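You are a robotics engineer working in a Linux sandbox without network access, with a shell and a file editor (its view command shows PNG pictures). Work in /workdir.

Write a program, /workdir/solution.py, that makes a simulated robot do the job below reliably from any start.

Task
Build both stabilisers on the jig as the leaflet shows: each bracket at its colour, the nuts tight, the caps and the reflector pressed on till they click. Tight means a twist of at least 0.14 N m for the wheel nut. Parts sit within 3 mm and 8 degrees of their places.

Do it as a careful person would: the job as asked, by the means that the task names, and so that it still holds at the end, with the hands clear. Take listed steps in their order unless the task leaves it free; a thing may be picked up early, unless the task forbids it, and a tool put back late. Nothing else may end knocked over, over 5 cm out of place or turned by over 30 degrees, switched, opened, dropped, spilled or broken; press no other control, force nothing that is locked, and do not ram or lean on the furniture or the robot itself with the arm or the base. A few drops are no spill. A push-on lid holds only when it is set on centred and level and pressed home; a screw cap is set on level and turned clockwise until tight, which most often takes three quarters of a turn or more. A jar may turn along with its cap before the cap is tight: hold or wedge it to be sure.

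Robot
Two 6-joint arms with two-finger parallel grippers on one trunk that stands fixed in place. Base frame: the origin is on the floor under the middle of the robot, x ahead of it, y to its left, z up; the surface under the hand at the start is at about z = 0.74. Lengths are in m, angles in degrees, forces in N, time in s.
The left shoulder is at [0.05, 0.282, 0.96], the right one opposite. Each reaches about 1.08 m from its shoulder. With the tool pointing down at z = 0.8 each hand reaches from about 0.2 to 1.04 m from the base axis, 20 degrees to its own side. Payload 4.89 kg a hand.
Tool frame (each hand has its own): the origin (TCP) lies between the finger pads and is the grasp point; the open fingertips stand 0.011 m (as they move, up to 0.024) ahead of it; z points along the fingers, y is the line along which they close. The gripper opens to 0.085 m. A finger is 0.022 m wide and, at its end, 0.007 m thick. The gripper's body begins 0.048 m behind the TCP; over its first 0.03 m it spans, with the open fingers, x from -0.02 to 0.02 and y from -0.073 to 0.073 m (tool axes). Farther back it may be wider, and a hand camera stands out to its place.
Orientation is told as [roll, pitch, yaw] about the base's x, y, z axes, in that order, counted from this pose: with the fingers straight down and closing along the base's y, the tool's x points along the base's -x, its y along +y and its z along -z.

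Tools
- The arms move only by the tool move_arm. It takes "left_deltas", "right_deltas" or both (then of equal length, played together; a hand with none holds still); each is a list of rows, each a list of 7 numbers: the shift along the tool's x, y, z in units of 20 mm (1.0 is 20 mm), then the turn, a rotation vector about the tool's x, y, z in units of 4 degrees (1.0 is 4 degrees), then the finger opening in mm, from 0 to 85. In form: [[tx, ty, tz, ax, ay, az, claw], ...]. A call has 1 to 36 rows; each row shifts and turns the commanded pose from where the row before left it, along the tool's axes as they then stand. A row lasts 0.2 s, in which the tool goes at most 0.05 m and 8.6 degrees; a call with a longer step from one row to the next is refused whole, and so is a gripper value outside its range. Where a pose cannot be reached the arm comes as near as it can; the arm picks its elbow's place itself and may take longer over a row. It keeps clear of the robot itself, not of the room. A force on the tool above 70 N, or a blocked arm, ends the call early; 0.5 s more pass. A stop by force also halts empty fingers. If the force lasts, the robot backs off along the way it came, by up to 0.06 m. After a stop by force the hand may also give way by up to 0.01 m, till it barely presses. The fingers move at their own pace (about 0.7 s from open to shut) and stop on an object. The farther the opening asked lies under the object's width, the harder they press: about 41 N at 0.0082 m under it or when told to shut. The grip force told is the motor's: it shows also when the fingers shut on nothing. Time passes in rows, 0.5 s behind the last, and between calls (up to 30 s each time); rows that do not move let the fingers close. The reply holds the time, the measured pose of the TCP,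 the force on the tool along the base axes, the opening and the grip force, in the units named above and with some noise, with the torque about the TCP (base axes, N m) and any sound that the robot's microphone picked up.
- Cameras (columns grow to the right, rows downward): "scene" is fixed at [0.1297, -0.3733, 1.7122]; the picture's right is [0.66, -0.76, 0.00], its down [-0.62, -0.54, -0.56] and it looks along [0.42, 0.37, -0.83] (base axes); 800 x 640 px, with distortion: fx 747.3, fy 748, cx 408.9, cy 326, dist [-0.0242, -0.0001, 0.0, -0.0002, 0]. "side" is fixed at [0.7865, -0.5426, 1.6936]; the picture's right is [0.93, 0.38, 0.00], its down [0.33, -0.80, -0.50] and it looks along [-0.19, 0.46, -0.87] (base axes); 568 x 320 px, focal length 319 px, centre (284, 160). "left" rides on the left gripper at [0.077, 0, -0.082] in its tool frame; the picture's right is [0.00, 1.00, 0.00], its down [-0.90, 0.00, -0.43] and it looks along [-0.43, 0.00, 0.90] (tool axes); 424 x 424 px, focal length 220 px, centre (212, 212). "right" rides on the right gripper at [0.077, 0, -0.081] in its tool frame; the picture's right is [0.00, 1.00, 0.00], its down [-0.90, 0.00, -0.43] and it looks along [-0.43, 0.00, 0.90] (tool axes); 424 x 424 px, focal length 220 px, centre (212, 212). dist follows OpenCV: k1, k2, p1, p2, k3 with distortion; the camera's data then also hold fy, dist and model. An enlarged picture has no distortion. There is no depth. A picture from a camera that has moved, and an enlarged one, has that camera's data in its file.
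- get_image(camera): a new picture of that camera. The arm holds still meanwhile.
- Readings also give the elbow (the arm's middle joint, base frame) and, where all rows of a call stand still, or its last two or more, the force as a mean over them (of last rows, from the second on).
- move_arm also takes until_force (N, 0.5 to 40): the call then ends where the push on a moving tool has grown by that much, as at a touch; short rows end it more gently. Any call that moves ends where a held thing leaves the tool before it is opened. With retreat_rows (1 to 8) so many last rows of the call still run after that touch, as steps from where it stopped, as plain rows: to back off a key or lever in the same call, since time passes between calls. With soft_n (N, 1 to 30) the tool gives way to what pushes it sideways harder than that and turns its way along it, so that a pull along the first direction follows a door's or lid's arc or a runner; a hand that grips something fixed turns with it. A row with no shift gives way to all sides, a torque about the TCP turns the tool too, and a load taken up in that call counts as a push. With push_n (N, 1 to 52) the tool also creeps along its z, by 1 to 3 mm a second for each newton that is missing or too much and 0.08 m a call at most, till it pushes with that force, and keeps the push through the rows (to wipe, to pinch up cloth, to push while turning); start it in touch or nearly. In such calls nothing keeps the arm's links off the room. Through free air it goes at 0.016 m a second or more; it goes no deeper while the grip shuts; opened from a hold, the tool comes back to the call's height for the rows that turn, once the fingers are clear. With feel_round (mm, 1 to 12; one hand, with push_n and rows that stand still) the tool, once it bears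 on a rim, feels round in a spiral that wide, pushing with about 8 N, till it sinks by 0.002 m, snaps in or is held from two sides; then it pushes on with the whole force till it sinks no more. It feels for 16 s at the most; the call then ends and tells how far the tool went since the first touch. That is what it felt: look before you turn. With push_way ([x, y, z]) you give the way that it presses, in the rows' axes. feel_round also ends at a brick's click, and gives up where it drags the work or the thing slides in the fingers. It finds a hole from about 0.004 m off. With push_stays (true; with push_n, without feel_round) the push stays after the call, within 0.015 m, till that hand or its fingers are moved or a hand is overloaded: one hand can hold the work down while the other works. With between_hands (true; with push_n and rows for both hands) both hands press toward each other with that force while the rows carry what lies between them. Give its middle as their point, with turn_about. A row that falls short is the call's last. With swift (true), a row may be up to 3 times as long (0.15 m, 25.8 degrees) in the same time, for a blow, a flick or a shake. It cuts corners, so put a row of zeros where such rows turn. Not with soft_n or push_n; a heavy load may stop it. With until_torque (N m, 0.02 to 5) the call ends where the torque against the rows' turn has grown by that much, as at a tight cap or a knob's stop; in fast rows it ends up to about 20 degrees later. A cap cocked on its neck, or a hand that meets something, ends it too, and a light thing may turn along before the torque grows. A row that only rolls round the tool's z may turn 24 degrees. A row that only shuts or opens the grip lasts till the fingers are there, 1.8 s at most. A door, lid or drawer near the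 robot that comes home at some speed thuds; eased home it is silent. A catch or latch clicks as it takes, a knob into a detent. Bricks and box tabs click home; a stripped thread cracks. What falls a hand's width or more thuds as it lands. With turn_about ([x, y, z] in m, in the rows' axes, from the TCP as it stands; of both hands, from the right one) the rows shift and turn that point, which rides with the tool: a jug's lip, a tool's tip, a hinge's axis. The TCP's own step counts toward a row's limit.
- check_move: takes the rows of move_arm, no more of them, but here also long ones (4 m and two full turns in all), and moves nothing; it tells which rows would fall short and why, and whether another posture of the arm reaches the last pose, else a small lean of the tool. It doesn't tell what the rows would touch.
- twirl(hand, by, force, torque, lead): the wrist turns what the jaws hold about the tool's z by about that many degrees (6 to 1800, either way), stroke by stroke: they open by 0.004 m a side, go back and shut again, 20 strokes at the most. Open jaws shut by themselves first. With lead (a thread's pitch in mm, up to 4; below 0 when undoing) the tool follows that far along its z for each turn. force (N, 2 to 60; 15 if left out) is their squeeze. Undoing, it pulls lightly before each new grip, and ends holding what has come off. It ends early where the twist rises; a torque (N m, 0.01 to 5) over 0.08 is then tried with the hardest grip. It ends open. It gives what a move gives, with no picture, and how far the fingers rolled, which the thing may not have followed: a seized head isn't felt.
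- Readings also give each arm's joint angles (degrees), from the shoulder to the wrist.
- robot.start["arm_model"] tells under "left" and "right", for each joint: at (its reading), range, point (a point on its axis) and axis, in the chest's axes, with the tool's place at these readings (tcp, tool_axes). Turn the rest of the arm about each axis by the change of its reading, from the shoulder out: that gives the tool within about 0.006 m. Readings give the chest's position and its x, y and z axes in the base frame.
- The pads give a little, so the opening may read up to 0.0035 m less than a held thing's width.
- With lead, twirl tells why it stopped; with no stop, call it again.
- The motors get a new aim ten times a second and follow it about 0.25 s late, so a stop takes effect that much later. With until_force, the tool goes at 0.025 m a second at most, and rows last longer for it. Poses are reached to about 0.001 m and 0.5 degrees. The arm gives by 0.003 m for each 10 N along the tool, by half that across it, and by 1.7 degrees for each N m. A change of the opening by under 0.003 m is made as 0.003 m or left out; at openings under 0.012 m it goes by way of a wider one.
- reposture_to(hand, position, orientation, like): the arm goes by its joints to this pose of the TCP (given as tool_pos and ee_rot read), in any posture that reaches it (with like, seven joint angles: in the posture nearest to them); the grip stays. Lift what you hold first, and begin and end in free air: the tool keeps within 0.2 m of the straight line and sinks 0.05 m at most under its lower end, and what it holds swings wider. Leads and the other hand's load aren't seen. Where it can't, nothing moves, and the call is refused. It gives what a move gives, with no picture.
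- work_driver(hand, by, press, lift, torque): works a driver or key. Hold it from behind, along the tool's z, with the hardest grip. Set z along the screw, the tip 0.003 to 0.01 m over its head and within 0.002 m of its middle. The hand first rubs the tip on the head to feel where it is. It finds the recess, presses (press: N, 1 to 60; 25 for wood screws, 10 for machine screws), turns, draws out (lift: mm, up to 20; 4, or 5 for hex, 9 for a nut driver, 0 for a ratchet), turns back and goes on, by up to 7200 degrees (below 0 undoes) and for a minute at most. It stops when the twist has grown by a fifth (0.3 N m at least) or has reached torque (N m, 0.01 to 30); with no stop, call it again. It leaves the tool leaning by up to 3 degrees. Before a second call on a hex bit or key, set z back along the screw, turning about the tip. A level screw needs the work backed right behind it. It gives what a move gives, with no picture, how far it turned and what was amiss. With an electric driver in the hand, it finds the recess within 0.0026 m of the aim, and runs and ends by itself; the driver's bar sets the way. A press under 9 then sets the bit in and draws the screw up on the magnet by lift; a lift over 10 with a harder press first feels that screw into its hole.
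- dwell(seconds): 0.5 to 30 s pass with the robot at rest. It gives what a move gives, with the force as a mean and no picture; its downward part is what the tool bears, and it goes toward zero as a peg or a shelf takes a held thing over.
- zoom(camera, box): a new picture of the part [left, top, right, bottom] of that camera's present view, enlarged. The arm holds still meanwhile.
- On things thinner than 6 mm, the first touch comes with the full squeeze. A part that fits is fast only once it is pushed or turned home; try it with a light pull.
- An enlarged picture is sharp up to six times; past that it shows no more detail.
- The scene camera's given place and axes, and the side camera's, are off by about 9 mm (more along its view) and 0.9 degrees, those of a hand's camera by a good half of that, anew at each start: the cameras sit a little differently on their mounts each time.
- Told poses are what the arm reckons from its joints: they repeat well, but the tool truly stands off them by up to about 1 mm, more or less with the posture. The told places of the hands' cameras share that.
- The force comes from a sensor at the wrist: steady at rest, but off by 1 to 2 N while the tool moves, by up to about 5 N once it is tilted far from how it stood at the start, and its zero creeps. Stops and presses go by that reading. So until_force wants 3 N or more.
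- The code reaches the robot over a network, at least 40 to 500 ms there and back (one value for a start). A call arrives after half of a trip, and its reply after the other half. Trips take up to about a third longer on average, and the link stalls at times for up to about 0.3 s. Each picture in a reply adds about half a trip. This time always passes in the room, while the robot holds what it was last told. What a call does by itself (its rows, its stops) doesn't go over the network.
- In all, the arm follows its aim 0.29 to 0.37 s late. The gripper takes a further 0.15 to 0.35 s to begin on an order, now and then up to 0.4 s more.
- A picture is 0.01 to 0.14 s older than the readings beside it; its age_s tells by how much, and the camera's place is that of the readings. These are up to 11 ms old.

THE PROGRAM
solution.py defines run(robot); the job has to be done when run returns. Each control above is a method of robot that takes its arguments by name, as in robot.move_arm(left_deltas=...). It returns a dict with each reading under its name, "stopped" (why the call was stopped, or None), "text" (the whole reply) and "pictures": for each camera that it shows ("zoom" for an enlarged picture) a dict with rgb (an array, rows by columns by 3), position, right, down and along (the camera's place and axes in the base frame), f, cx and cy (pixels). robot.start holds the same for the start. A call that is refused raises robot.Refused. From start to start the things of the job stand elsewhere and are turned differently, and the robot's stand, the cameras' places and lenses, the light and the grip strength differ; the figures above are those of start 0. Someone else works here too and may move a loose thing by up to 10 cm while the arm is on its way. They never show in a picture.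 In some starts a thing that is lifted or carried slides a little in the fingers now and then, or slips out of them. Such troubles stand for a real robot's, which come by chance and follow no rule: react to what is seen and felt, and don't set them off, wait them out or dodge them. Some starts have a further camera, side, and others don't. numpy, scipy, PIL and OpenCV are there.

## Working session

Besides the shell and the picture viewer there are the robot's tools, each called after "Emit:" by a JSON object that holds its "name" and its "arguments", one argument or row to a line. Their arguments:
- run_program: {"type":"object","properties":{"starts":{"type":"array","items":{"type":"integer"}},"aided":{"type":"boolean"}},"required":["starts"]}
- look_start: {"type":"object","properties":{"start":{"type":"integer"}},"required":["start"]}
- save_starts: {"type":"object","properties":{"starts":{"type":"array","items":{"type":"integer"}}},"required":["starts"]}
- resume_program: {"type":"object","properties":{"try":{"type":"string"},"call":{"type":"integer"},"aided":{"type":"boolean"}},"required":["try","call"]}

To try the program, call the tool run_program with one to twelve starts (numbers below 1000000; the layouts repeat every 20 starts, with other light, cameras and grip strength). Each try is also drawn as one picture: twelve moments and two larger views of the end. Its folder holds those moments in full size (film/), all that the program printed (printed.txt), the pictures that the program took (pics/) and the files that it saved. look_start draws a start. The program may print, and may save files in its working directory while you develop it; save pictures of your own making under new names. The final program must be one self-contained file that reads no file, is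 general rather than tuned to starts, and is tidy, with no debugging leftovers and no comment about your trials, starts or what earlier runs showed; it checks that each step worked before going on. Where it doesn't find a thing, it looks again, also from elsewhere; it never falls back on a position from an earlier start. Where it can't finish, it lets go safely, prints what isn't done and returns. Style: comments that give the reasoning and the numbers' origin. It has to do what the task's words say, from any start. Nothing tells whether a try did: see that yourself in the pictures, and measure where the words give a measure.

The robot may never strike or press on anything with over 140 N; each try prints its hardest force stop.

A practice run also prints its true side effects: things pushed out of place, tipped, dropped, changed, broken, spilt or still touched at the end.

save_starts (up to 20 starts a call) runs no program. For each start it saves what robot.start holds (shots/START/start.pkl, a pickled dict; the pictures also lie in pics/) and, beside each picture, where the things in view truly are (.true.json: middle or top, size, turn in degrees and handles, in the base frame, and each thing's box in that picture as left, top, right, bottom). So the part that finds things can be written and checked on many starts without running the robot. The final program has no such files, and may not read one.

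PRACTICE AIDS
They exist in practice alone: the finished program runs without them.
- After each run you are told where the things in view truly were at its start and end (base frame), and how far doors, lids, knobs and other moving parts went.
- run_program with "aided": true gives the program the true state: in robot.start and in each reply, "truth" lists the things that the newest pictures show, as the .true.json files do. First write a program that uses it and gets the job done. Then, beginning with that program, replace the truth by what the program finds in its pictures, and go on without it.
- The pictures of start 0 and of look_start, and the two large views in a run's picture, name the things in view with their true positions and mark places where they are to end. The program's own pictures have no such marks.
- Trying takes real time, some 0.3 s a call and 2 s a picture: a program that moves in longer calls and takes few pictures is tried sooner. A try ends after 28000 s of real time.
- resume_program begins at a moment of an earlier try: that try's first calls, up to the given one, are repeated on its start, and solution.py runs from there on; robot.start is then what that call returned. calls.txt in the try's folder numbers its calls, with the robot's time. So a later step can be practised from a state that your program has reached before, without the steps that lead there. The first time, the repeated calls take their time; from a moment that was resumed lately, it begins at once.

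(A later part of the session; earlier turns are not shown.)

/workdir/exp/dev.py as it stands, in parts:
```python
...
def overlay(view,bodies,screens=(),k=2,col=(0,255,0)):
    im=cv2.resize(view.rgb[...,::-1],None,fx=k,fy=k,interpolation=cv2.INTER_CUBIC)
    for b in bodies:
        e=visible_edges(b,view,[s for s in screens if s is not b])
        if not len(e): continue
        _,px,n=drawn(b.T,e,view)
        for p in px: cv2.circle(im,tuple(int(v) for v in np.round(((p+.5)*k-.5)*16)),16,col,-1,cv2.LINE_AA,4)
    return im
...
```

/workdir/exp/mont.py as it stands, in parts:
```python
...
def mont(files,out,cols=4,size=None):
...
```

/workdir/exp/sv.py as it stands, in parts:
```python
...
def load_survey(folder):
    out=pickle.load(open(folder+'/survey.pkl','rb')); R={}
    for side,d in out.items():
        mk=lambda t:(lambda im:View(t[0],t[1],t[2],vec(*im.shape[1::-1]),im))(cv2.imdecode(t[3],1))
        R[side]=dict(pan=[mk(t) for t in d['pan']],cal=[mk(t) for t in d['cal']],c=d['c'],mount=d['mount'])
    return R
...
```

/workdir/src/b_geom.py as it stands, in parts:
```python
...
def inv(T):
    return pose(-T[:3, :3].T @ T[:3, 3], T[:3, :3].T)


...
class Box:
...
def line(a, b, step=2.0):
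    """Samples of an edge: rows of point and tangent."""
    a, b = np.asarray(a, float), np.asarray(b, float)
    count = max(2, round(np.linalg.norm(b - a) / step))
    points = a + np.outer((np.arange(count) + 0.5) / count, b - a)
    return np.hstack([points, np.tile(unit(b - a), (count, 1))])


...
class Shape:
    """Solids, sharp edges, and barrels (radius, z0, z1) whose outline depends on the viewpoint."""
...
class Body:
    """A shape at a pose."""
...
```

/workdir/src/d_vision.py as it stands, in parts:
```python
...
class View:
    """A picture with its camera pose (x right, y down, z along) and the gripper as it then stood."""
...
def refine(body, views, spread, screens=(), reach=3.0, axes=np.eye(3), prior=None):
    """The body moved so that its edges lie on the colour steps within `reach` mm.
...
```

```bash
cd /workdir && cat src/g_plan.py src/h_hands.py
```

```text
# ------------------------------------------------------------------------------------ keeping clear, and ways to hold a part

@functools.lru_cache(None)
def gripper_points(opening):
    """Rows of x, y, z on the gripper and the gap to keep there: wider where the samples are coarser."""
    steps_and_gaps = [(2.5, 0)] * 2 + [(4, 0)] * 2 + [(7, 2)] * 6 + [(12, 7)] * 5
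    return np.vstack([np.insert(solid.skin_points(step), 3, gap, axis=1)
                      for solid, (step, gap) in zip(gripper_shape(opening).solids, steps_and_gaps)])


def hand_points(arm, T, opening):
    points = gripper_points(round(opening))
    return np.vstack([np.column_stack([apply(T, points[:, :3]), points[:, 3]]), arm.links(T)])


def body_points(body):
    return np.insert(apply(body.T, body.shape.skin), 3, 0, axis=1)


def clearance(points, bodies, enough):
    """The least gap between points and bodies or the table, exact up to `enough`."""
    least = (points[:, 2] - points[:, 3]).min() - TABLE
    for body in bodies:
        near = points[np.linalg.norm(points[:, :3] - body.middle, axis=1) < body.shape.radius + enough + points[:, 3]]
        if len(near):
            local = apply(inv(body.T), near[:, :3])
            keep = (np.abs(local - body.shape.middle) < body.shape.extent / 2 + enough + near[:, 3:]).all(axis=1)
            if keep.any():
                least = min(least, *((s.distance(local[keep]) - near[keep, 3]).min() for s in body.shape.solids))
    return min(least, enough)


def crowding(points, up, bodies):
    """Cost of bringing points down along `up` to where they are, or None if they would touch.

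    They may end just over what is under them, as the way down is guarded by force."""
    if clearance(points, bodies, 0.3) < 0.3:
        return None
    least = 3.0
    for rise in (3, 9, 20, 40):
        least = min(least, clearance(points + vec(*(rise * up), 0), bodies, 3.0))
        if least < 0.5:
            return None
    return 0.5 * (3 - least) ** 2


# A place to pinch a part: the width there, the ends of the line of contact, the point to aim at, the
# ways in which the fingers may close, and how far the fingertips pass that point, best first.
Pinch = namedtuple("Pinch", "width ends point closings depths")
# A tool pose for a pinch, with the way back up from it.
Hold = namedtuple("Hold", "cost T width up")


def round_pinch(width, z0, z1, z, depths, step=15):
    return Pinch(width, (z0 * Z, z1 * Z), z * Z, [way(a) for a in range(30, 390, step)], depths)


def bracket_pinches():
    ends = apply(SLOPE, [(0, 0, -2), (56, 0, -2)])
    return [Pinch(26, ends, ends[0] + share * (ends[1] - ends[0]), [Y, -Y], (13, 9, 6)) for share in (0.52, 0.4, 0.7)]


PINCHES = {
    "bolt": [round_pinch(9.8, 8, 68, 52, (10, 4.5, 3))], "nut": [round_pinch(17, 0, 10, 5, (3.5, 2), step=60)],
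    "spacer": [round_pinch(20, 0, 12, 6, (8.5, 4.5, 3, 1))], "washer": [round_pinch(28, 0, 2, 1, (4, 2.5, 0.7))],
    "bush": [round_pinch(15, 0, 31, 19, (6.3, 4, 0, -4))], "wheel": [round_pinch(32, 22, 30, 26, (3.4, 2.4))],
    "cap": [round_pinch(39, 0, 21, 12, (8, 5, 2))], "reflector": [round_pinch(32, 0, 5, 2.5, (7.5, 6, 4.5, 3))],
    "green bracket": bracket_pinches(), "red bracket": bracket_pinches(),
}
# The turns about its axis that leave a part as it was; any turn does for those not listed.
SYMMETRY = {"bolt": range(0, 360, 60), "green bracket": [0], "red bracket": [0]}


def holds(part):
    """All ways to pinch a part from above, with a cost that grows as the grip gets shallower."""
    for rank, pinch in enumerate(PINCHES[part.kind]):
        centre, contact = apply(part.T, pinch.point), apply(part.T, np.linspace(*pinch.ends, 25))
        length = np.linalg.norm(contact[-1] - contact[0])
        for y in np.array(pinch.closings) @ part.T[:3, :3].T:
            if abs(y[2]) > 0.55:
                continue
            down = unit(y[2] * y - Z)
            side = np.cross(y, down)
            square = np.degrees(np.arctan2(-part.axis @ side, -part.axis @ down))  # the pitch along the part's axis
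            pitches = [p for p in (0, 10, -10, 20, -20, 30, -30, 45, -45) if abs(p - square) > 4]
            for pitch in pitches + ([square] if abs(square) < 50 else []):
                R, p = rot(y, pitch) @ np.column_stack([side, y, down]), np.radians(pitch)
                # A leaning pad gets deeper with its lower corner than with the middle of its end.
                for corner in (0, 0.45, 0.85) if abs(pitch) > 5 else (0, 0.5, -0.5):
                    across = corner * PAD_HALF * np.cos(p) * (1 if pitch >= 0 else -1)
                    for shallow, depth in enumerate(pinch.depths):
                        tip = centre + across * side + (depth - PAD_HALF * abs(np.sin(p))) * down
                        on_pad = (contact - tip) @ R
                        touching = length * np.mean((np.abs(on_pad[:, 0]) < PAD_HALF - 0.5) & (on_pad[:, 2] < -0.2))
                        if touching > min(3.5, 0.6 * length):
                            cost = 0.5 * rank + 0.4 * shallow + abs(corner) + 3 * max(0, 1 - touching / min(length, 12))
                            cost += (pitch / 45) ** 2 + 4 * y[2] ** 2
                            yield Hold(cost, pose(tip - fingertip(pinch.width) * R[:, 2], R), pinch.width, -down)


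REVERSIBLE = ("spacer", "washer", "bush", "nut")  # alike at both ends


def turned_over(part):
    return part.at(turned(part.T, rot(part.T[:3, 0], 180), part.middle))


def hover(part, hold):
    """The pose from which the fingers go down on a part, their tips 15 mm over it."""
    tips = apply(hold.T, fingertip(hold.width) * Z)
    near = part.outline()[apart(part.outline(), tips) < 45]
    return shifted(hold.T, hold.up * (max(near[:, 2].max() - tips[2], 5) + 15))


Plan = namedtuple("Plan", "cost arm part hold opening")


def plan_pick(part, arms, others, wish, onward):
    """The cheapest way to take a part, or None.

    wish(in_hand) is a quick cost of the part's pose in the tool frame, onward(arm, in_hand, width) a
    slow one for what comes after the pick; either may be None for impossible."""
    others = [b for b in others if np.linalg.norm(b.middle - part.middle) < b.shape.radius + 450]
    options, best, later = [], None, {}
    for variant in [part, turned_over(part)] if part.kind in REVERSIBLE else [part]:
        for hold in holds(variant):
            wished = wish(inv(hold.T) @ variant.T)
            if wished is not None:
                options.append((hold.cost + wished, variant, hold))
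    for cost, variant, hold in sorted(options, key=lambda option: option[0]):
        for arm, arm_cost in arms.items():
            total = cost + arm_cost + arm.strain(hold.T)
            if best and total >= best.cost or not (arm.reaches(hold.T) and arm.reaches(hover(variant, hold), 0)):
                continue
            in_hand = inv(hold.T) @ variant.T
            # Holds that differ only by a turn about a round part's axis end alike.
            key = arm.name, *np.round(in_hand[:3, 2:] if part.kind not in SYMMETRY else in_hand, 1).ravel()
            if key not in later:
                later[key] = onward(arm, in_hand, hold.width)
            if later[key] is None or clearance(hand_points(arm, hold.T, hold.width), others, 0.3) < 0.3:
                continue
            for play, play_cost in ((10, 0), (5, 1)):
                opening = hold.width + play
                crowd = crowding(hand_points(arm, hold.T, opening), hold.up, others)
                if crowd is not None and clearance(hand_points(arm, hold.T, opening), [part], 0.3) >= 0.3:
                    plan = Plan(total + later[key] + crowd + play_cost, arm, variant, hold, opening)
                    best = plan if not best or plan.cost < best.cost else best
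                    if crowd < 1:
                        break
        if best and cost > best.cost:
            break
    return best


def way_up(T):
    """Upwards, as nearly as the plane of the pads allows."""
    return unit(Z - T[2, 1] * T[:3, 1])


RELEASE = 6.0  # the fingers open this much to let go


def plan_place(arm, kind, in_hand, width, seat, rise, others):
    """Cost and tool pose for lowering a held part by `rise` onto a seat, or None."""
    poses = [seat @ flat_pose(0, 0, 0, turn) @ inv(in_hand) for turn in SYMMETRY.get(kind, range(0, 360, 15))]
    best = None
    for cost, T in sorted(((arm.strain(T), T) for T in poses), key=lambda option: option[0]):
        if best and cost >= best[0]:
            break
        if abs(T[2, 1]) < 0.6 and arm.reaches(T) and arm.reaches(shifted(T, rise * Z), 0):
            crowd = crowding(hand_points(arm, shifted(T, 2.5 * Z), width + RELEASE), Z, others)
            if crowd is not None and (not best or cost + crowd < best[0]):
                best = cost + crowd, T
    return best


# ------------------------------------------------------------------------------------ moving about and handling

class Bench:
    """What stands where."""

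    def __init__(self):
        self.jig, self.fixed, self.loose, self.built = None, [], [], {1: [], -1: []}

    def bodies(self, *but):
        everything = [self.jig, *self.fixed, *self.loose, *self.built[1], *self.built[-1]]
        return [body for body in everything if body and body not in but]

    def around(self, body, reach=150):
        return [b for b in self.bodies(body) if np.linalg.norm(b.middle - body.middle) < b.shape.radius + body.shape.radius + reach]


SURE = 0.35  # agreement of edges from which a fit counts as the thing; bare wood gives about 0.1


class Hands:
    """The two arms over the bench.  One works while the other waits near its shoulder."""

    def __init__(self, robot):
        self.robot, self.bench = robot, Bench()
        self.arms = {1: Arm(robot, "left"), -1: Arm(robot, "right")}

    def gap(self, arm, T, enough):
        points = np.vstack([hand_points(arm, T, arm.claw)[::-3], arm.links(T), *map(body_points, arm.load(T))])
        return clearance(points, self.bench.bodies(), enough)

    def travel(self, arm, T, claw=None):
        """Go to a pose in free air by the first route that is clear: straight, or ever higher and nearer."""
        need = min(12.0, self.gap(arm, arm.aim, 14) - 1, self.gap(arm, T, 14) - 1)
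        routes = []
        for height, back in ((0, 0), (110, 0), (170, 0), (230, 0), (230, 120), (300, 200)):
            stops = [shifted(P, max(TABLE + height - P[2, 3], 0) * Z) for P in (arm.aim, T)]
            stops = [arm.aim, *(arm.drawn_in(shifted(P, back * way(heading(arm.shoulder - P[:3, 3])))) for P in stops), T]
            legs = [(A, B) for A, B in zip(stops, stops[1:]) if not np.allclose(A, B)] if height else [(arm.aim, T)]
            least = need
            for P in (P for A, B in legs for P in arm.between(A, B, 14)):
                least = min(least, self.gap(arm, P, need) if arm.posture(P)[0] > -3 else -99)
                if least < min(need, 0) - 5:
                    break
            routes.append((least, legs))
            if least >= need:
                break
        least, legs = max(routes, key=lambda route: route[0])
        if least < min(need, 0) - 2:
            raise Trouble("no clear way for the arm")
        # The arm lags a third of a second; a row of rest at each corner keeps it from cutting across.
        if arm.play([P for A, B in legs for P in (*arm.between(A, B), B)][:-1], claw):
            raise Trouble(f"the arm was stopped: {arm.reply['stopped']}")

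    def park(self, arm):
        home = tool_pose(arm.shoulder + vec(330, 30 * arm.side, 70))
        if np.linalg.norm(arm.T[:3, 3] - home[:3, 3]) > 20:
            self.travel(arm, home)

    def call_on(self, arm):
        self.park(self.arms[-arm.side])

    def viewpoints(self, arm, body, focus, yaw):
        """Two tool poses from which the camera sees most of a body near the focus points, from well apart."""
        centre, screens, options = focus.mean(axis=0), self.bench.around(body), []
        size = np.linalg.norm(focus - centre, axis=1).max()
        for turn, x, y in itertools.product((0, 50, -50, 100, -100), (0, 70), (-55, 55)):
            for height in (85, 125, 185):
                R = tool_pose(centre, yaw + turn)[:3, :3]
                T = arm.drawn_in(pose(centre - R @ (x, y, height + 0.7 * size), R))
                if arm.reaches(T) and self.gap(arm, T, 15) >= 15:
                    view = arm.preview(T)
                    points = apply(body.T, visible_edges(body, view, screens)[:, :3])
                    shown = np.sum(np.linalg.norm(points - centre, axis=1) < size + 5)
                    options.append((shown * np.sqrt(view.scale(centre)) * (1 - abs(turn) / 500), T, view.eye - centre))
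                    break
        if len(options) < 2:
            raise Trouble(f"no view of the {body.kind}")
        pair = max(itertools.combinations(options, 2), key=lambda p: p[0][0] * p[1][0] * min(angle(p[0][2], p[1][2]), 28))
        return sorted((T for _, T, _ in pair), key=lambda T: len(arm.between(arm.aim, T)))

    def look_at(self, arm, body, focus=None, yaw=None, margin=10.0):
        """Two close pictures of a body, or of some points on it."""
        focus = body.outline() if focus is None else focus
        yaw = arm.bearing(focus[0]) if yaw is None else yaw
        views = []
        for T in self.viewpoints(arm, body, focus, yaw):
            self.travel(arm, T)
            views.append(arm.picture(focus, margin))
        return views

    def measure(self, body, views, spread=(2, 2, 1, 2, 2, 2), reach=3.0):
        """Fit a body to pictures, and keep the new pose if they bear it out."""
        fitted = refine(body, views, spread, self.bench.around(body), reach)
        body.score = fitted.score
        if fitted.score >= SURE:
            body.T = fitted.T
        return fitted.score >= SURE

    def measure_in_hand(self, arm):
        """See how the held part sits.  One picture says little of depth, so small moves are tried first."""
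        view = arm.picture(arm.load(arm.T)[0].outline(), 8)
        view.screens, held, axes = [arm.fingers(arm.T)], arm.load(arm.T)[0], arm.T[:3, :3]
        best = refine(held, [view], (0.8, 1, 0.5, 0.5, 1, 1.5), reach=2.0, axes=axes)
        if best.score < max(SURE, 0.85 * arm.part.score):
            for slide, swing in itertools.product((0, 3, 7), (0, 12, -12)):
                guess = held.at(shifted(turned(held.T, rot(axes[:, 1], swing), apply(arm.T, 15 * Z)), slide * axes[:, 2]))
                fitted = refine(guess, [view], (2, 0.7, 3, 1, 8, 3), reach=3.0, axes=axes)
                best = fitted if fitted.score > best.score + 0.04 else best
        if best.score < SURE:
            raise Trouble(f"can't make out the {held.kind} in the fingers")
        moved = inv(arm.in_hand) @ inv(arm.T) @ best.T
        arm.in_hand, arm.part.score = inv(arm.T) @ best.T, best.score
        return np.linalg.norm(moved[:3, 3]) + np.linalg.norm(rotvec(moved[:3, :3])) / 3

    def pick(self, part, plan):
        arm, hold, above = plan.arm, plan.hold, hover(part, plan.hold)
        self.travel(arm, above, claw=plan.opening)
        # A last look, as someone may have moved the part meanwhile.
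        view = arm.picture(part.outline(), 8)
        again = refine(part, [view], (1.5, 1.5, 0.3, 0.5, 0.5, 1), self.bench.around(part))
        hidden = len(visible_edges(part, view, self.bench.around(part))) < 25
        if not hidden and (again.score < 0.5 * part.score or np.linalg.norm(again.middle - part.middle) > 1.5):
            raise Trouble(f"the {part.kind} is no longer where it was")
        down = hold.T[:3, 3] - above[:3, 3]
        arm.feel([(down + 4 * hold.up, 5), (-4 * hold.up, 1.3)])
        if (arm.T[:3, 3] - hold.T[:3, 3]) @ hold.up > 2.0:
            arm.move(above, 10)
            raise Trouble(f"the fingers met something on their way down to the {part.kind}")
        # 5 mm under the width presses with some 25 N, 9 mm with the full 41 N.
        arm.grip(hold.width - (5 if part.kind == "reflector" else 9))
        if abs(arm.opening - hold.width) > 2.5:
            arm.grip(plan.opening)
            arm.move(above, 10)
            raise Trouble(f"the fingers didn't close on the {part.kind}")
        self.bench.loose.remove(part)
        arm.part, arm.in_hand, arm.width = plan.part.at(plan.part.T), inv(arm.T) @ plan.part.T, hold.width
        arm.in_hand[1, 3] -= apply(arm.in_hand, PINCHES[part.kind][0].point)[1]  # the fingers have centred it
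        if arm.feel([(10 * Z, 3)], force=15):
            self.let_go(arm, self.bench.loose)
            raise Trouble(f"the {part.kind} is caught")
        arm.move(arm.drawn_in(shifted(arm.aim, 25 * Z)), 12)
        self.measure_in_hand(arm)

    def let_go(self, arm, group):
        """Open the fingers and draw them off upwards.  The part joins a list of the bench."""
        body, arm.part = arm.load(arm.T)[0], None
        group.append(body)
        arm.grip(arm.width + RELEASE)
        tips, up = apply(arm.T, fingertip(arm.width) * Z), way_up(arm.T)
        near = np.vstack([b.outline() for b in self.bench.bodies()])
        rise = near[apart(near, tips) < 30, 2].max(initial=tips[2]) - tips[2]
        arm.feel([(up * np.clip(rise + 8, 15, 75), 5)], force=12)
        return body
```

```bash
cd /workdir && cat src/j_job.py exp/dev.py exp/wrap.py exp/t3.py exp/sv.py exp/stub0.py exp/mont.py exp/log.sh build.py exp/p1.py
```

```text
# ------------------------------------------------------------------------------------ the job

# The leaflet's steps 2 to 11, each with the height over the table at which the part comes to rest.
Step = namedtuple("Step", "name height sides")
BOTH = (1, -1)
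STEPS = [Step("bolt", POCKET_FLOOR, BOTH), Step("bracket", BLOCK_TOP, BOTH), Step("spacer", 59, BOTH), Step("washer", 71, BOTH),
         Step("bush", 73, BOTH), Step("wheel", 73, BOTH), Step("washer", 104, BOTH), Step("nut", 106, BOTH),
         Step("cap", 95, BOTH), Step("reflector", BLOCK_TOP + PLATE - STEP_DOWN, (-1,))]
BOLT_TIP = POCKET_FLOOR + BOLT_LENGTH


def kind_for(step, side):
    return step.name if step.name != "bracket" else "green bracket" if side > 0 else "red bracket"


def rise_for(step):
    """How far over its seat a part is clear of everything."""
    return {"bolt": 12, "reflector": 14}.get(step.name, BOLT_TIP + 5 - step.height)


class Job(Hands):
    def built(self, side, kind):
        return next(body for body in reversed(self.bench.built[side]) if kind in body.kind)

    def seat(self, step, side):
        """Where a part belongs, going by the part that takes it."""
        T = self.bench.jig.T @ flat_pose(0, side * STATION_Y, step.height)
        if step.name == "bolt":
            return T
        if step.name == "reflector":
            return self.built(side, "bracket").T @ flat_pose(REFLECTOR_X, 0, PLATE - STEP_DOWN)
        if step.name == "cap":
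            return pose(apply(self.built(side, "wheel").T, (step.height - 73) * Z), T[:3, :3])
        top = apply(self.built(side, "bush").T, 31 * Z) if step.name == "wheel" else apply(self.built(side, "bolt").T, BOLT_LENGTH * Z)
        return pose(top + (step.height - (104 if step.name == "wheel" else BOLT_TIP)) * Z, T[:3, :3])

    def measure_seat(self, arm, step, side, yaw):
        """Measure what takes the part, with the same arm and nearly the same posture as will set it on."""
        jig = self.bench.jig
        if step.name == "bolt":
            body, focus = jig, apply(jig.T, circle(30, BLOCK_TOP, (-8, side * STATION_Y))[:, :3])
        elif step.name == "reflector":
            body = self.built(side, "bracket")
            focus = apply(body.T, circle(24, PLATE - STEP_DOWN, (REFLECTOR_X - 8, 0))[:, :3])
        elif step.name == "cap":
            body = self.built(side, "wheel")
            focus = body.outline()
        else:
            body = self.built(side, "bush" if step.name == "wheel" else "bolt")
            focus = body.outline()[body.outline()[:, 2] > TABLE + step.height]
        views = self.look_at(arm, body, focus, yaw, margin=6)
        if not self.measure(body, views, (1.5, 1.5, 1, 0.1, 0.1, 0.3) if body is jig else (1.5, 1.5, 1, 1, 1, 0.5), reach=2.5):
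            raise Trouble(f"can't make out the {body.kind} on the jig")

    def plan_mount(self, part, step, side, arms):
        seat, others = self.seat(step, side), self.bench.bodies(part)

        def wish(in_hand):
            lean = angle(in_hand[:3, 2], -Z)
            if step.name == "nut" and (lean > 3 or abs(in_hand[0, 3]) > 1):  # the wrist turns it about the tool's axis
                return None
            return lean / 12 if lean < 35 else None

        def onward(arm, in_hand, width):
            placed = plan_place(arm, part.kind, in_hand, width, seat, rise_for(step), others)
            return placed and placed[0]

        return plan_pick(part, arms, others, wish, onward)

    def fetch(self, step, side):
        """Find the handiest part for a step and take it.  Returns the arm that holds it."""
        arms = {arm: 0.0 if arm.side == side else 0.6 for arm in self.arms.values()}
        station = apply(self.bench.jig.T, (0, side * STATION_Y, 0))
        plans = []
        for part in [p for p in self.bench.loose if p.kind == kind_for(step, side)]:
            plan = self.plan_mount(part, step, side, arms)
            if plan:
                plans.append((plan.cost + apart(part.middle, station) / 200, part, plan))
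        if not plans:
            raise Trouble(f"no way to take a {kind_for(step, side)}")
        _, part, plan = min(plans, key=lambda option: option[0])
        arm = plan.arm
        self.call_on(arm)
        views = self.look_at(arm, part, yaw=heading(plan.hold.T[:3, 1]) - 90)
        if not self.measure(part, views, (3, 3, 2, 4, 4, 6), reach=4.0):
            raise Trouble(f"the {part.kind} is no longer where it was")
        plan = self.plan_mount(part, step, side, {arm: 0.0})
        if not plan:
            raise Trouble(f"no way to take the {part.kind}")
        self.pick(part, plan)
        return arm

    def tool_at_seat(self, arm, step, side):
        placed = plan_place(arm, arm.part.kind, arm.in_hand, arm.width, self.seat(step, side), rise_for(step), self.bench.bodies())
        if not placed:
            raise Trouble(f"the {arm.part.kind} sits too askew in the fingers")
        return placed[1]

    def lower(self, arm, step, side):
        """Bring the held part over its seat and lower it by feel.  Returns how far over the seat it stopped."""
        rise = rise_for(step)
        self.measure_seat(arm, step, side, heading(self.tool_at_seat(arm, step, side)[:3, 1]) - 90)
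        for _ in range(3):
            self.travel(arm, arm.drawn_in(shifted(self.tool_at_seat(arm, step, side), (rise + 7) * Z)))
            if self.measure_in_hand(arm) < 1.5:
                break
        seated = self.tool_at_seat(arm, step, side)
        # The narrow place: the bush's top for the wheel, 5 mm under the clear height for all else.
        narrow = 31 if step.name == "wheel" else rise - 5
        arm.move(shifted(seated, rise * Z), 4)
        if arm.feel([((narrow + 3 - rise) * Z, 3)]):
            return arm.T[2, 3] - seated[2, 3]
        arm.settle(shifted(seated, (narrow + 3) * Z))
        height = arm.T[2, 3] - seated[2, 3]
        arm.feel([(-7 * Z, 1.2), (-max(height - 10, 0) * Z, 4), (-5 * Z, 1)])
        return arm.T[2, 3] - seated[2, 3]

    def mount(self, arm, step, side):
        for _ in range(3):
            short = self.lower(arm, step, side)
            if short < {"washer": 4, "nut": 14, "cap": 10, "reflector": 6}.get(step.name, 1.5):
                break
            arm.feel([((rise_for(step) + 5 - short) * Z, 5)], force=15)
        else:
            raise Trouble(f"the {step.name} won't go on")
        if step.name == "nut":
            self.screw_on(arm)
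        body = self.let_go(arm, self.bench.built[side])
        body.T = pose(self.seat(step, side)[:3, 3], aligning(body.axis, Z) @ body.T[:3, :3])
        if step.name in ("cap", "reflector"):
            self.press_home(arm, body)
        views = self.look_at(arm, body, yaw=heading(arm.T[:3, 1]) - 90)
        if not self.measure(body, views, (1.5, 1.5, 2, 2, 2, 3)):
            raise Trouble(f"the {step.name} isn't on its seat")

    def screw_on(self, arm):
        raise Trouble("stop")

    def press_home(self, arm, body):
        pass

    def work(self):
        for index, step in enumerate(STEPS):
            for side in step.sides:
                if len(self.bench.built[side]) == index:
                    self.mount(self.fetch(step, side), step, side)


def run(robot):
    job = Job(robot)
    job.survey()
    job.work()
import sys,glob,json,os
sys.path.insert(0,'/workdir/exp')
for _f in sorted(glob.glob('/workdir/src/*.py')): exec(compile(open(_f).read(),_f,'exec'))
from mont import mont
np.set_printoptions(precision=2,suppress=True,linewidth=200)
def loadpic(f):
    d=json.load(open(f[:-4]+'.json')); d['rgb']=cv2.imread(f)[...,::-1].copy(); return d
def overlay(view,bodies,screens=(),k=2,col=(0,255,0)):
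    im=cv2.resize(view.rgb[...,::-1],None,fx=k,fy=k,interpolation=cv2.INTER_CUBIC)
    for b in bodies:
        e=visible_edges(b,view,[s for s in screens if s is not b])
        if not len(e): continue
        _,px,n=drawn(b.T,e,view)
        for p in px: cv2.circle(im,tuple(int(v) for v in np.round(((p+.5)*k-.5)*16)),16,col,-1,cv2.LINE_AA,4)
    return im
def fit_params(build,x0,views,reach=2.0,fixed=()):
    """build(dict)->Body with a constant number of edges"""
    names=[n for n in x0 if n not in fixed]; x={k:v+1.234e-4*(i+1) for i,(k,v) in enumerate(x0.items())}
    for span in (reach,reach,reach*.6,reach*.4,.7,.6,.5):
        b=build(x); C=[]
        for v in views:
            e=b.shape.edges_from(apply(inv(b.T),v.eye)); P=apply(b.T,e[:,:3])
            keep=v.shows(P)&~b.hides(P,v.eye)&(np.linalg.norm(np.cross(e[:,3:]@b.T[:3,:3].T,unit(P-v.eye)),axis=1)>.2)
            _,px,n=drawn(b.T,e[keep],v); sc=v.scale(b.middle)
            o,w=nearest_steps(v,px,n,max(2,span*sc)); C.append((v,keep,px+o[:,None]*n,n,w/sc))
        def res(y):
            bb=build({**x,**dict(zip(names,y))}); out=[]
            for v,keep,t,n,w in C:
                e=bb.shape.edges_from(apply(inv(bb.T),v.eye))[keep]
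                out.append(((v.project(apply(bb.T,e[:,:3]))-t)*n).sum(1)*w)
            out.append((y-np.array([x0[n] for n in names]))*0.02)
            return np.concatenate(out)
        y=np.array([x[n] for n in names],float); r0=res(y); J=np.array([(res(y+1e-6*e)-r0)/1e-6 for e in np.eye(len(y))]).T; d=y*0
        for it in range(6):
            w=1/(1+((r0+J@d)/(span*.3*(2 if it<2 else 1)))**2)**2; d=-np.linalg.solve(J.T*w@J+0.05*np.eye(len(y)),J.T*w@r0)
        x.update(zip(names,y+d))
    b=build(x); print({k:round(float(v),2) for k,v in x.items()},'agree',round(agreement(b,views),2))
    return b
def tri(obs):
    A=np.zeros((3,3)); B=np.zeros(3)
    for v,px in obs:
        d=v.rays(px); M=np.eye(3)-np.outer(d,d); A+=M; B+=M@v.eye
    return np.linalg.solve(A,B)
# ---- development wrapper (never part of the final program)
import pickle,time,os,traceback,glob,json
np.set_printoptions(precision=2,suppress=True,linewidth=220)
_LOG=open('log.txt','w'); _S={'calls':0,'clock':0,'t0':time.time(),'depth':0,'pic':0}
def log(*a): print('%4d %6.1f'%(_S['calls'],_S['clock']),' '*_S['depth'],*a,file=_LOG,flush=True)
class _Robot:
    def __init__(s,r,start=None): s._r=r; s.start=start or r.start; s.Refused=r.Refused
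    def __getattr__(s,n):
        f=getattr(s._r,n)
        def call(**k):
            r=f(**k); _S['calls']+=1; _S['clock']=r.get('clock',_S['clock'])
            extra=[l for l in r['text'].split('\n') if l and not l.startswith(('left','right','chest','clock'))] if n!='zoom' else []
            opts={a:b for a,b in k.items() if not a.endswith('deltas')}
            if n!='zoom' and (r.get('stopped') or extra or n!='move_arm' or 'push_n' in k):
                h=k.get('hand') or ('left' if 'left_deltas' in k else 'right')
                log('  >',n,opts,'|',r.get('stopped'),extra,1000*np.array(r.get(h+'_tool_pos',0)),'F',r.get(h+'_wrist_force'),'M',r.get(h+'_moment'),r.get(h+'_grip_width'),r.get(h+'_joint angles',[0])[-1])
            return r
        return call
def _d(b): return '%s %s ax%s s%.2f'%(b.kind,b.T[:3,3],rotvec(aligning(Z,b.axis))[:2],b.score)+(' yaw %.1f'%heading(b.T[:3,0]) if b.kind in SYMMETRY or b.kind in('jig','nut') else '')
def _hook(cls,name,before=None,after=None):
    if not hasattr(cls,name): return
    f=getattr(cls,name)
    def g(s,*a,**k):
        c=before(s,*a,**k) if before else None
        r=f(s,*a,**k)
        if after: after(s,r,c,*a,**k)
        return r
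    setattr(cls,name,g)
def _state(job):
    B=lambda b:(b.kind,b.T,b.score) if b is not None else None
    b=job.bench
    return dict(start=job.robot.start,calls=_S['calls'],jig=B(b.jig),fixed=[B(x) for x in b.fixed],loose=[B(x) for x in b.loose],built={s:[B(x) for x in l] for s,l in b.built.items()},
        arms={s:dict({k:getattr(a,k) for k in('aim','aim_readings','claw','in_hand','width','correction','T','opening','force','squeeze')},part=B(a.part)) for s,a in job.arms.items()},
        extra={k:v for k,v in vars(job).items() if k not in('robot','bench','arms')},bextra={k:v for k,v in vars(b).items() if k not in('jig','fixed','loose','built')})
def _save(job,tag):
    st=_state(job)
    if not os.path.exists('start.pkl'): pickle.dump(st['start'],open('start.pkl','wb'))
    st.pop('start'); pickle.dump(st,open('cp_%d.pkl'%_S['calls'],'wb')); log('== %s  [cp %d] cpu %.0f real %.0f'%(tag,_S['calls'],time.process_time(),time.time()-_S['t0']))
def _load(robot,folder,calls):
    st=pickle.load(open('%s/cp_%d.pkl'%(folder,calls),'rb')); job=Job(_Robot(robot,pickle.load(open(folder+'/start.pkl','rb')))); _S['calls']=calls
    def B(t):
        if t is None: return None
        b=Body(t[0],t[1]); b.score=t[2]; return b
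    b=job.bench; b.jig=B(st['jig']); b.fixed=[B(x) for x in st['fixed']]; b.loose=[B(x) for x in st['loose']]; b.built={s:[B(x) for x in l] for s,l in st['built'].items()}
    for s,a in job.arms.items(): vars(a).update(st['arms'][s]); a.part=B(a.part)
    vars(job).update(st['extra']); vars(b).update(st['bextra'])
    return job
_hook(Job,'fetch',lambda s,step,side:_save(s,'fetch %s %d'%(step.name,side)))
_hook(Job,'mount',lambda s,arm,step,side:_save(s,'mount %s %d %s'%(step.name,side,arm.name)))
_hook(Job,'screw_on',lambda s,*a:_save(s,'screw'))
_hook(Job,'press_home',lambda s,*a:_save(s,'press'))
_hook(Job,'measure',lambda s,b,*a,**k:b.T.copy(),lambda s,r,c,b,*a,**k:log('measure',_d(b),'moved',b.T[:3,3]-c[:3,3],'' if r else 'FAILED'))
_hook(Job,'measure_in_hand',None,lambda s,r,c,a:log('in hand',a.in_hand[:3,3],'lean',rotvec(aligning(-Z,a.in_hand[:3,2]))[:2],'s%.2f moved %.2f w %.1f'%(a.part.score,r,a.opening)))
_hook(Job,'pick',lambda s,p,pl:log('pick',p.kind,pl.arm.name,'cost %.2f open %.0f'%(pl.cost,pl.opening),pl.hold.T[:3,3],'tilt %.0f'%angle(pl.hold.T[:3,2],-Z),'posture',np.array(pl.arm.posture(pl.hold.T))))
_hook(Job,'lower',None,lambda s,r,c,a,*x:log('lowered: short %.2f'%r,'F',a.force,'at',a.T[:3,3],'posture',np.array(a.posture(a.T))))
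_hook(Arm,'settle',lambda s,T,*a:T[:3,3]-s.T[:3,3],lambda s,r,c,T,*a:log('settle',c,'->',T[:3,3]-s.T[:3,3]))
_ti=Trouble.__init__
def _tinit(s,*a): _ti(s,*a); log('!! TROUBLE',*a)
Trouble.__init__=_tinit
def run(robot):
    try:
        if 'arm_model' in robot.start and 'pictures' in robot.start and robot.start['clock']==0:
            job=Job(_Robot(robot)); job.survey()
        else:
            job=_load(robot,*json.load(open('/workdir/tmp/resume.json')))
            if 'resumed' in globals(): resumed(job)
        job.work(); _save(job,'end')
    except Exception:
        log(traceback.format_exc())
def run(robot):
  try:
    job=Job(_Robot(robot)); out={}
    for side in (1,-1):
        None if side<0 else job.arms[-1].move(shifted(job.arms[-1].T,max(1060-job.arms[-1].T[2,3],0)*Z)) or job.arms[-1].move(tool_pose((390,-450,1060)))
        a=job.arms[side]; views=[]; cal=[]
        a.move(shifted(a.aim,max(1050-a.T[2,3],0)*Z),claw=85)
        ys=(480,280,80) if side>0 else (-520,-320,-120)
        for x,lean,yy in ((720,15,ys),(500,0,ys[::-1])):
            for y in yy:
                a.move(a.drawn_in(tool_pose((x,y,1050),0,rot(Y,-lean)@-Z))); views.append(a.panorama())
        c1=a.opening
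        for sd in (1,-1): cal.append(a.picture(apply(a.T,[(x,sd*y,z) for x in (-11,11) for y in (42.5,50) for z in (11,-26)]),7))
        out[side]=dict(pan=[(v.told,v.f,v.centre,cv2.imencode('.png',v.rgb)[1]) for v in views],cal=[(v.told,v.f,v.centre,cv2.imencode('.png',v.rgb)[1]) for v in cal],c=c1,mount=a.mount)
        if side>0: a.move(tool_pose((400,450,1050)))
    pickle.dump(out,open('survey.pkl','wb')); log('real',time.time()-_S['t0'])
  except Exception: log(traceback.format_exc())
from dev import *
import pickle,time
def load_survey(folder):
    out=pickle.load(open(folder+'/survey.pkl','rb')); R={}
    for side,d in out.items():
        mk=lambda t:(lambda im:View(t[0],t[1],t[2],vec(*im.shape[1::-1]),im))(cv2.imdecode(t[3],1))
        R[side]=dict(pan=[mk(t) for t in d['pan']],cal=[mk(t) for t in d['cal']],c=d['c'],mount=d['mount'])
    return R
if __name__=='__main__':
    S=load_survey(sys.argv[1])
    ims=[v.rgb[::-1,::-1,::-1] for s in (1,-1) for v in S[s]['pan']]
    mont([ims[i] for i in (0,1,2,8,7,6,5,4,3,9,10,11)],'/workdir/tmp/v.png',3,560)
    for s in (1,-1):
        for name,vs in (('pan',S[s]['pan']),('both',S[s]['pan']+S[s]['cal']),('cal+2',S[s]['pan'][2:4]+S[s]['cal'])):
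            a=Arm.__new__(Arm)
            for v in vs: v.T=v.told
            t=time.time(); n=a.calibrate(vs); print(s,name,n,a.correction[:3,3],rotvec(a.correction[:3,:3]),round(time.time()-t,1))
def _survey(s):
    s.arms[1].correction=pose((-0.635,-0.355,-4.272),rot((0.334,-0.437,-0.360))); s.arms[-1].correction=pose((-2.355,-2.015,-4.925),rot((0.293,0.053,-0.195)))
    b=s.bench; b.jig=Body('jig',flat_pose(695.7,39.2,740))
    b.fixed=[Body('right board',flat_pose(573.5,-150.5,740,-93)),Body('left board',flat_pose(493,187.5,740,81))]
    for board,sd in zip(b.fixed,(-1,1)): b.loose+=[Body(k,board.T@flat_pose(x,y*sd,z)) for k,x,y,z in KIT_PLACES]
    for k,x,y,h in (('green bracket',629,267,263),('red bracket',650,-193,89)):
        T=flat_pose(x,y,788,h)@flat_pose(71,0,0); b.loose.append(Body(k,T)); b.fixed.append(Body('stand',shifted(T,-48*Z)))
    for k,x,y,z in (('spacer',701,-132.5,740),('bush',474,43,740),('bush',603,46,748),('wheel',751,410,740),('wheel',818,-268,740),('cap',366,397,740)): b.loose.append(Body(k,flat_pose(x,y,z)))
    n=rot((28.4,-1.6,0)); b.loose.append(Body('reflector',pose(vec(543.5,-337.6,754.4)-9*n[:,2],n)))
    b.loose.append(Body('spacer',flat_pose(417,316.5,740))); b.loose.append(Body('cap',flat_pose(*CAP2,740)))
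    SHAPES['leaflet']=LEAF; b.fixed.append(Body('leaflet',pose((790,58,740),rot(Y,22))))
Job.survey=_survey
LEAF=Shape([Box((0,4),(-215,215),(0,300))]); SHAPES['leaflet']=LEAF
CAP2=(391,-182)
import sys,cv2,numpy as np,os
def mont(files,out,cols=4,size=None):
    ims=[]
    for f in files:
        im=cv2.imread(f) if isinstance(f,str) else f
        if size: im=cv2.resize(im,(size,size*im.shape[0]//im.shape[1]),interpolation=cv2.INTER_AREA)
        if isinstance(f,str): cv2.putText(im,os.path.basename(f)[:-4],(4,14),0,0.45,(0,255,255),1)
        ims.append(im)
    h=max(i.shape[0] for i in ims); w=max(i.shape[1] for i in ims)
    cols=min(cols,len(ims)); rows=-(-len(ims)//cols)
    M=np.zeros((rows*h,cols*w,3),np.uint8)
    for k,i in enumerate(ims): M[k//cols*h:k//cols*h+i.shape[0],k%cols*w:k%cols*w+i.shape[1]]=i
    cv2.imwrite(out,M)
if __name__=='__main__':
    a=sys.argv[1:]
    cols=4;size=None
    while a[0].startswith('-'):
        if a[0]=='-c': cols=int(a[1])
        if a[0]=='-s': size=int(a[1])
        a=a[2:]
    mont(a,'/workdir/tmp/v.png',cols,size)
#!/bin/bash
# log.sh [n-th last run] : show log
d=$(ls -d /workdir/runs/* | tail -${1:-1} | head -1); echo $d; cut -c1-${2:-260} $d/log.txt
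#!/usr/bin/env python3
"""build.py [extra files...]: concatenates src/*.py (+ extras) into solution.py"""
import glob,sys
text=''.join(open(f).read() for f in sorted(glob.glob('/workdir/src/*.py')))
for f in sys.argv[1:]: text+='\n\n'+open(f).read()
compile(text,'solution.py','exec')
open('/workdir/solution.py','w').write(text.rstrip('\n')+'\n')
print(len(text.split('\n')),'lines')
from sv import *
ims=[]
for n in (0,3,7,12):
    S=load_survey(glob.glob('/workdir/runs/01[34]_start%d'%n)[0])
    for s in (1,-1):
        v=S[s]['cal'][0]; ims.append(((v.rgb[...,::-1]/255.)**.6*255).astype(np.uint8)); print(S[s]['c'],v.f)
mont(ims,'/workdir/tmp/v.png',4,400)
```

View /workdir/start0/pics/000_scene.png

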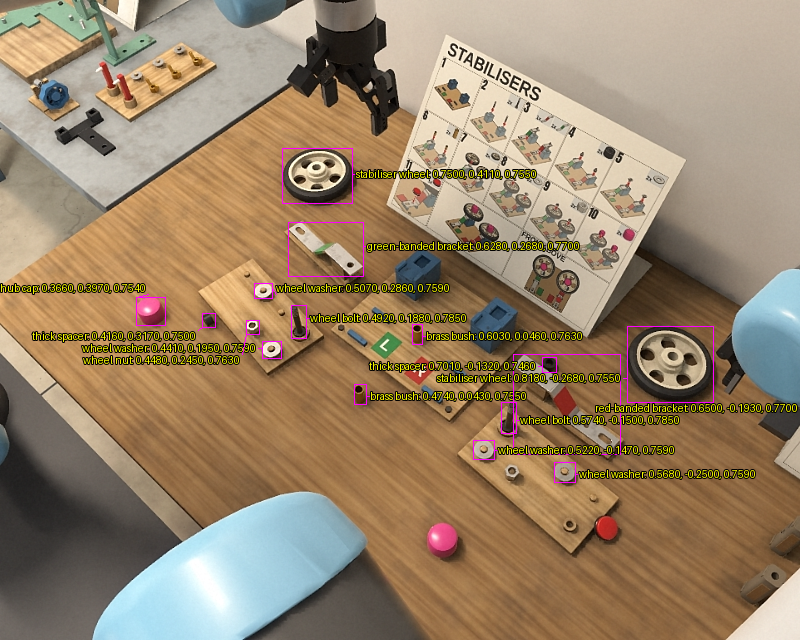

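```bash
cd /workdir/exp && cat > v3.py <<'E'
from sv import *
n=int(sys.argv[1])
S=load_survey(glob.glob('/workdir/runs/01[34]_start%d'%n)[0])
ims=[v.rgb[::-1,::-1,::-1] for s in (1,-1) for v in S[s]['pan']]
mont([ims[i] for i in (0,1,2,8,7,6,5,4,3,9,10,11)],'/workdir/tmp/v.png',3,600)
E
python3 v3.py 7
```

```text
(no output)
```

View /workdir/tmp/v.png

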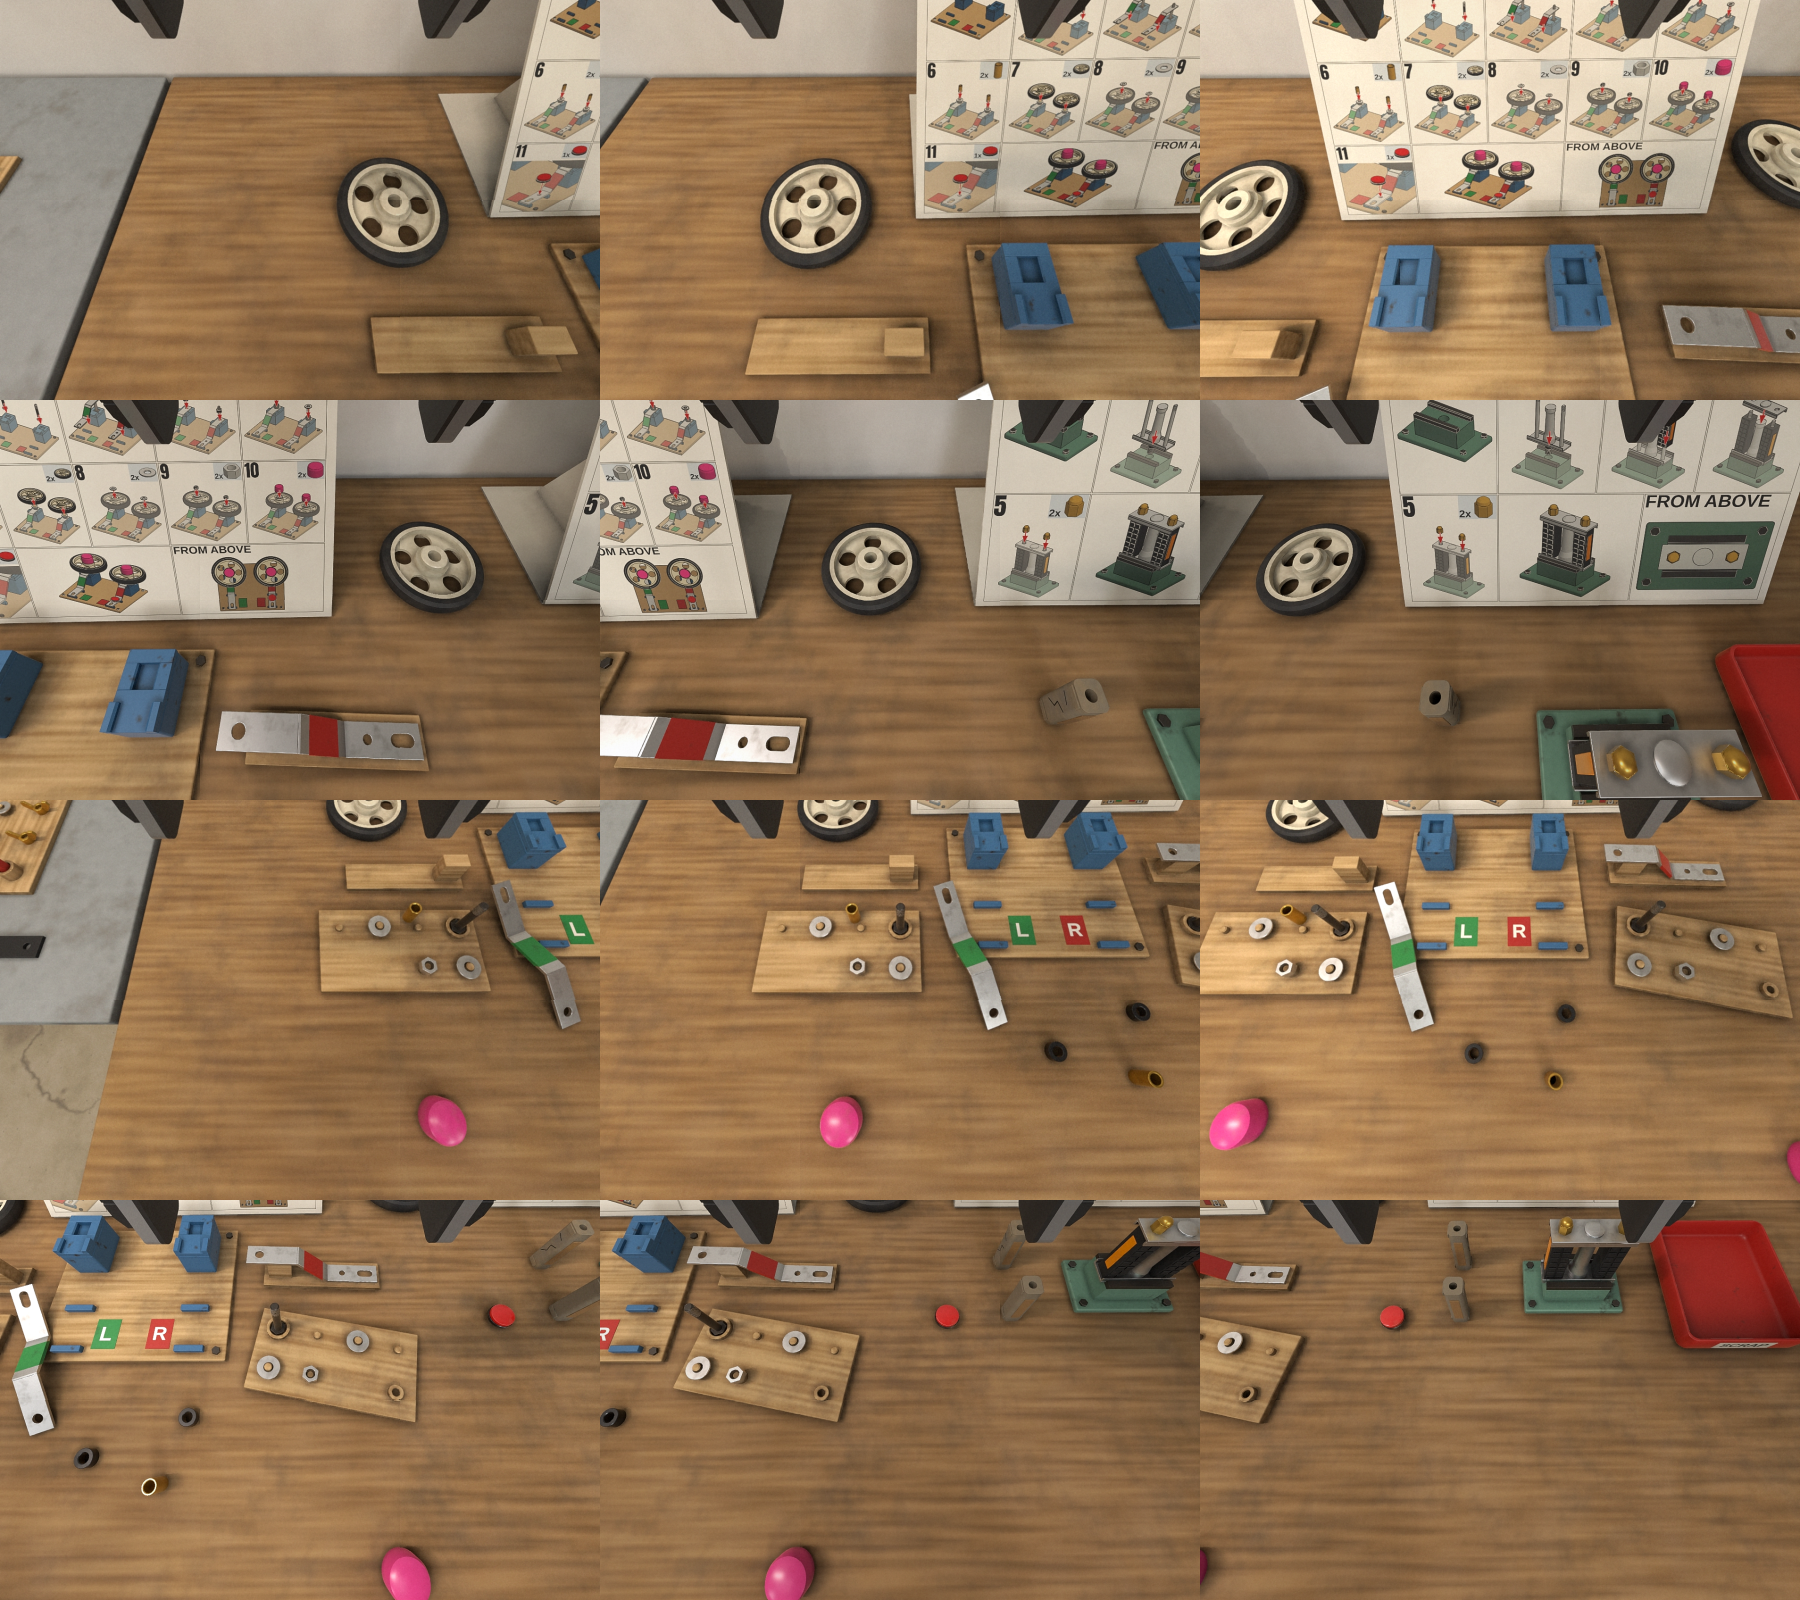

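```bash
cd /workdir/exp && cat > p2.py <<'E'
from sv import *
def pads(x,c):
    E=[];S=[]
    for s in (1,-1):
        y=s*(c/2+x['in']); yo=s*(c/2+x['t']); tip=x['tip']; h=x['h']
        E+=[line((-h,y,tip-26),(-h,y,tip-5),1),line((h,y,tip-26),(h,y,tip-5),1),line((-6,y,tip),(6,y,tip),.7),line((h,yo,tip-9),(h,yo,tip-4),1)]
        S.append(Box((-10,10),(s*(c/2+1),s*(c/2+5)),(-26,9)))
    return Shape(S,E)
ims=[]
for n in (0,3):
    S=load_survey(glob.glob('/workdir/runs/01[34]_start%d'%n)[0])
    for s in (1,-1):
        vs=S[s]['cal']; T=vs[0].told@inv(S[s]['mount'])
        b=Body('pads',T,pads(dict(t=6.6,tip=11,h=11,**{'in':0}),S[s]['c']))
        f=refine(b,vs,(4,4,4,.001,.001,.001),reach=5,axes=T[:3,:3]); print(S[s]['c'],(inv(T)@f.T)[:3,3],f.score)
        for v in vs:
            v2=View(v.T,v.f,v.centre,v.size,((v.rgb/255.)**.6*255).astype(np.uint8)); ims.append(overlay(v2,[f],k=1))
mont(ims,'/workdir/tmp/v.png',4,424)
E
python3 p2.py
```

```text
85.1 [-1.75  0.83  2.93] 0.5730938465672177
85.1 [-1.61  1.89  3.92] 0.514761208136954
85.1 [-2.48  1.38  6.24] 0.5346283646547636
85.1 [ 0.46  0.19 -3.55] 0.518834027385756
```

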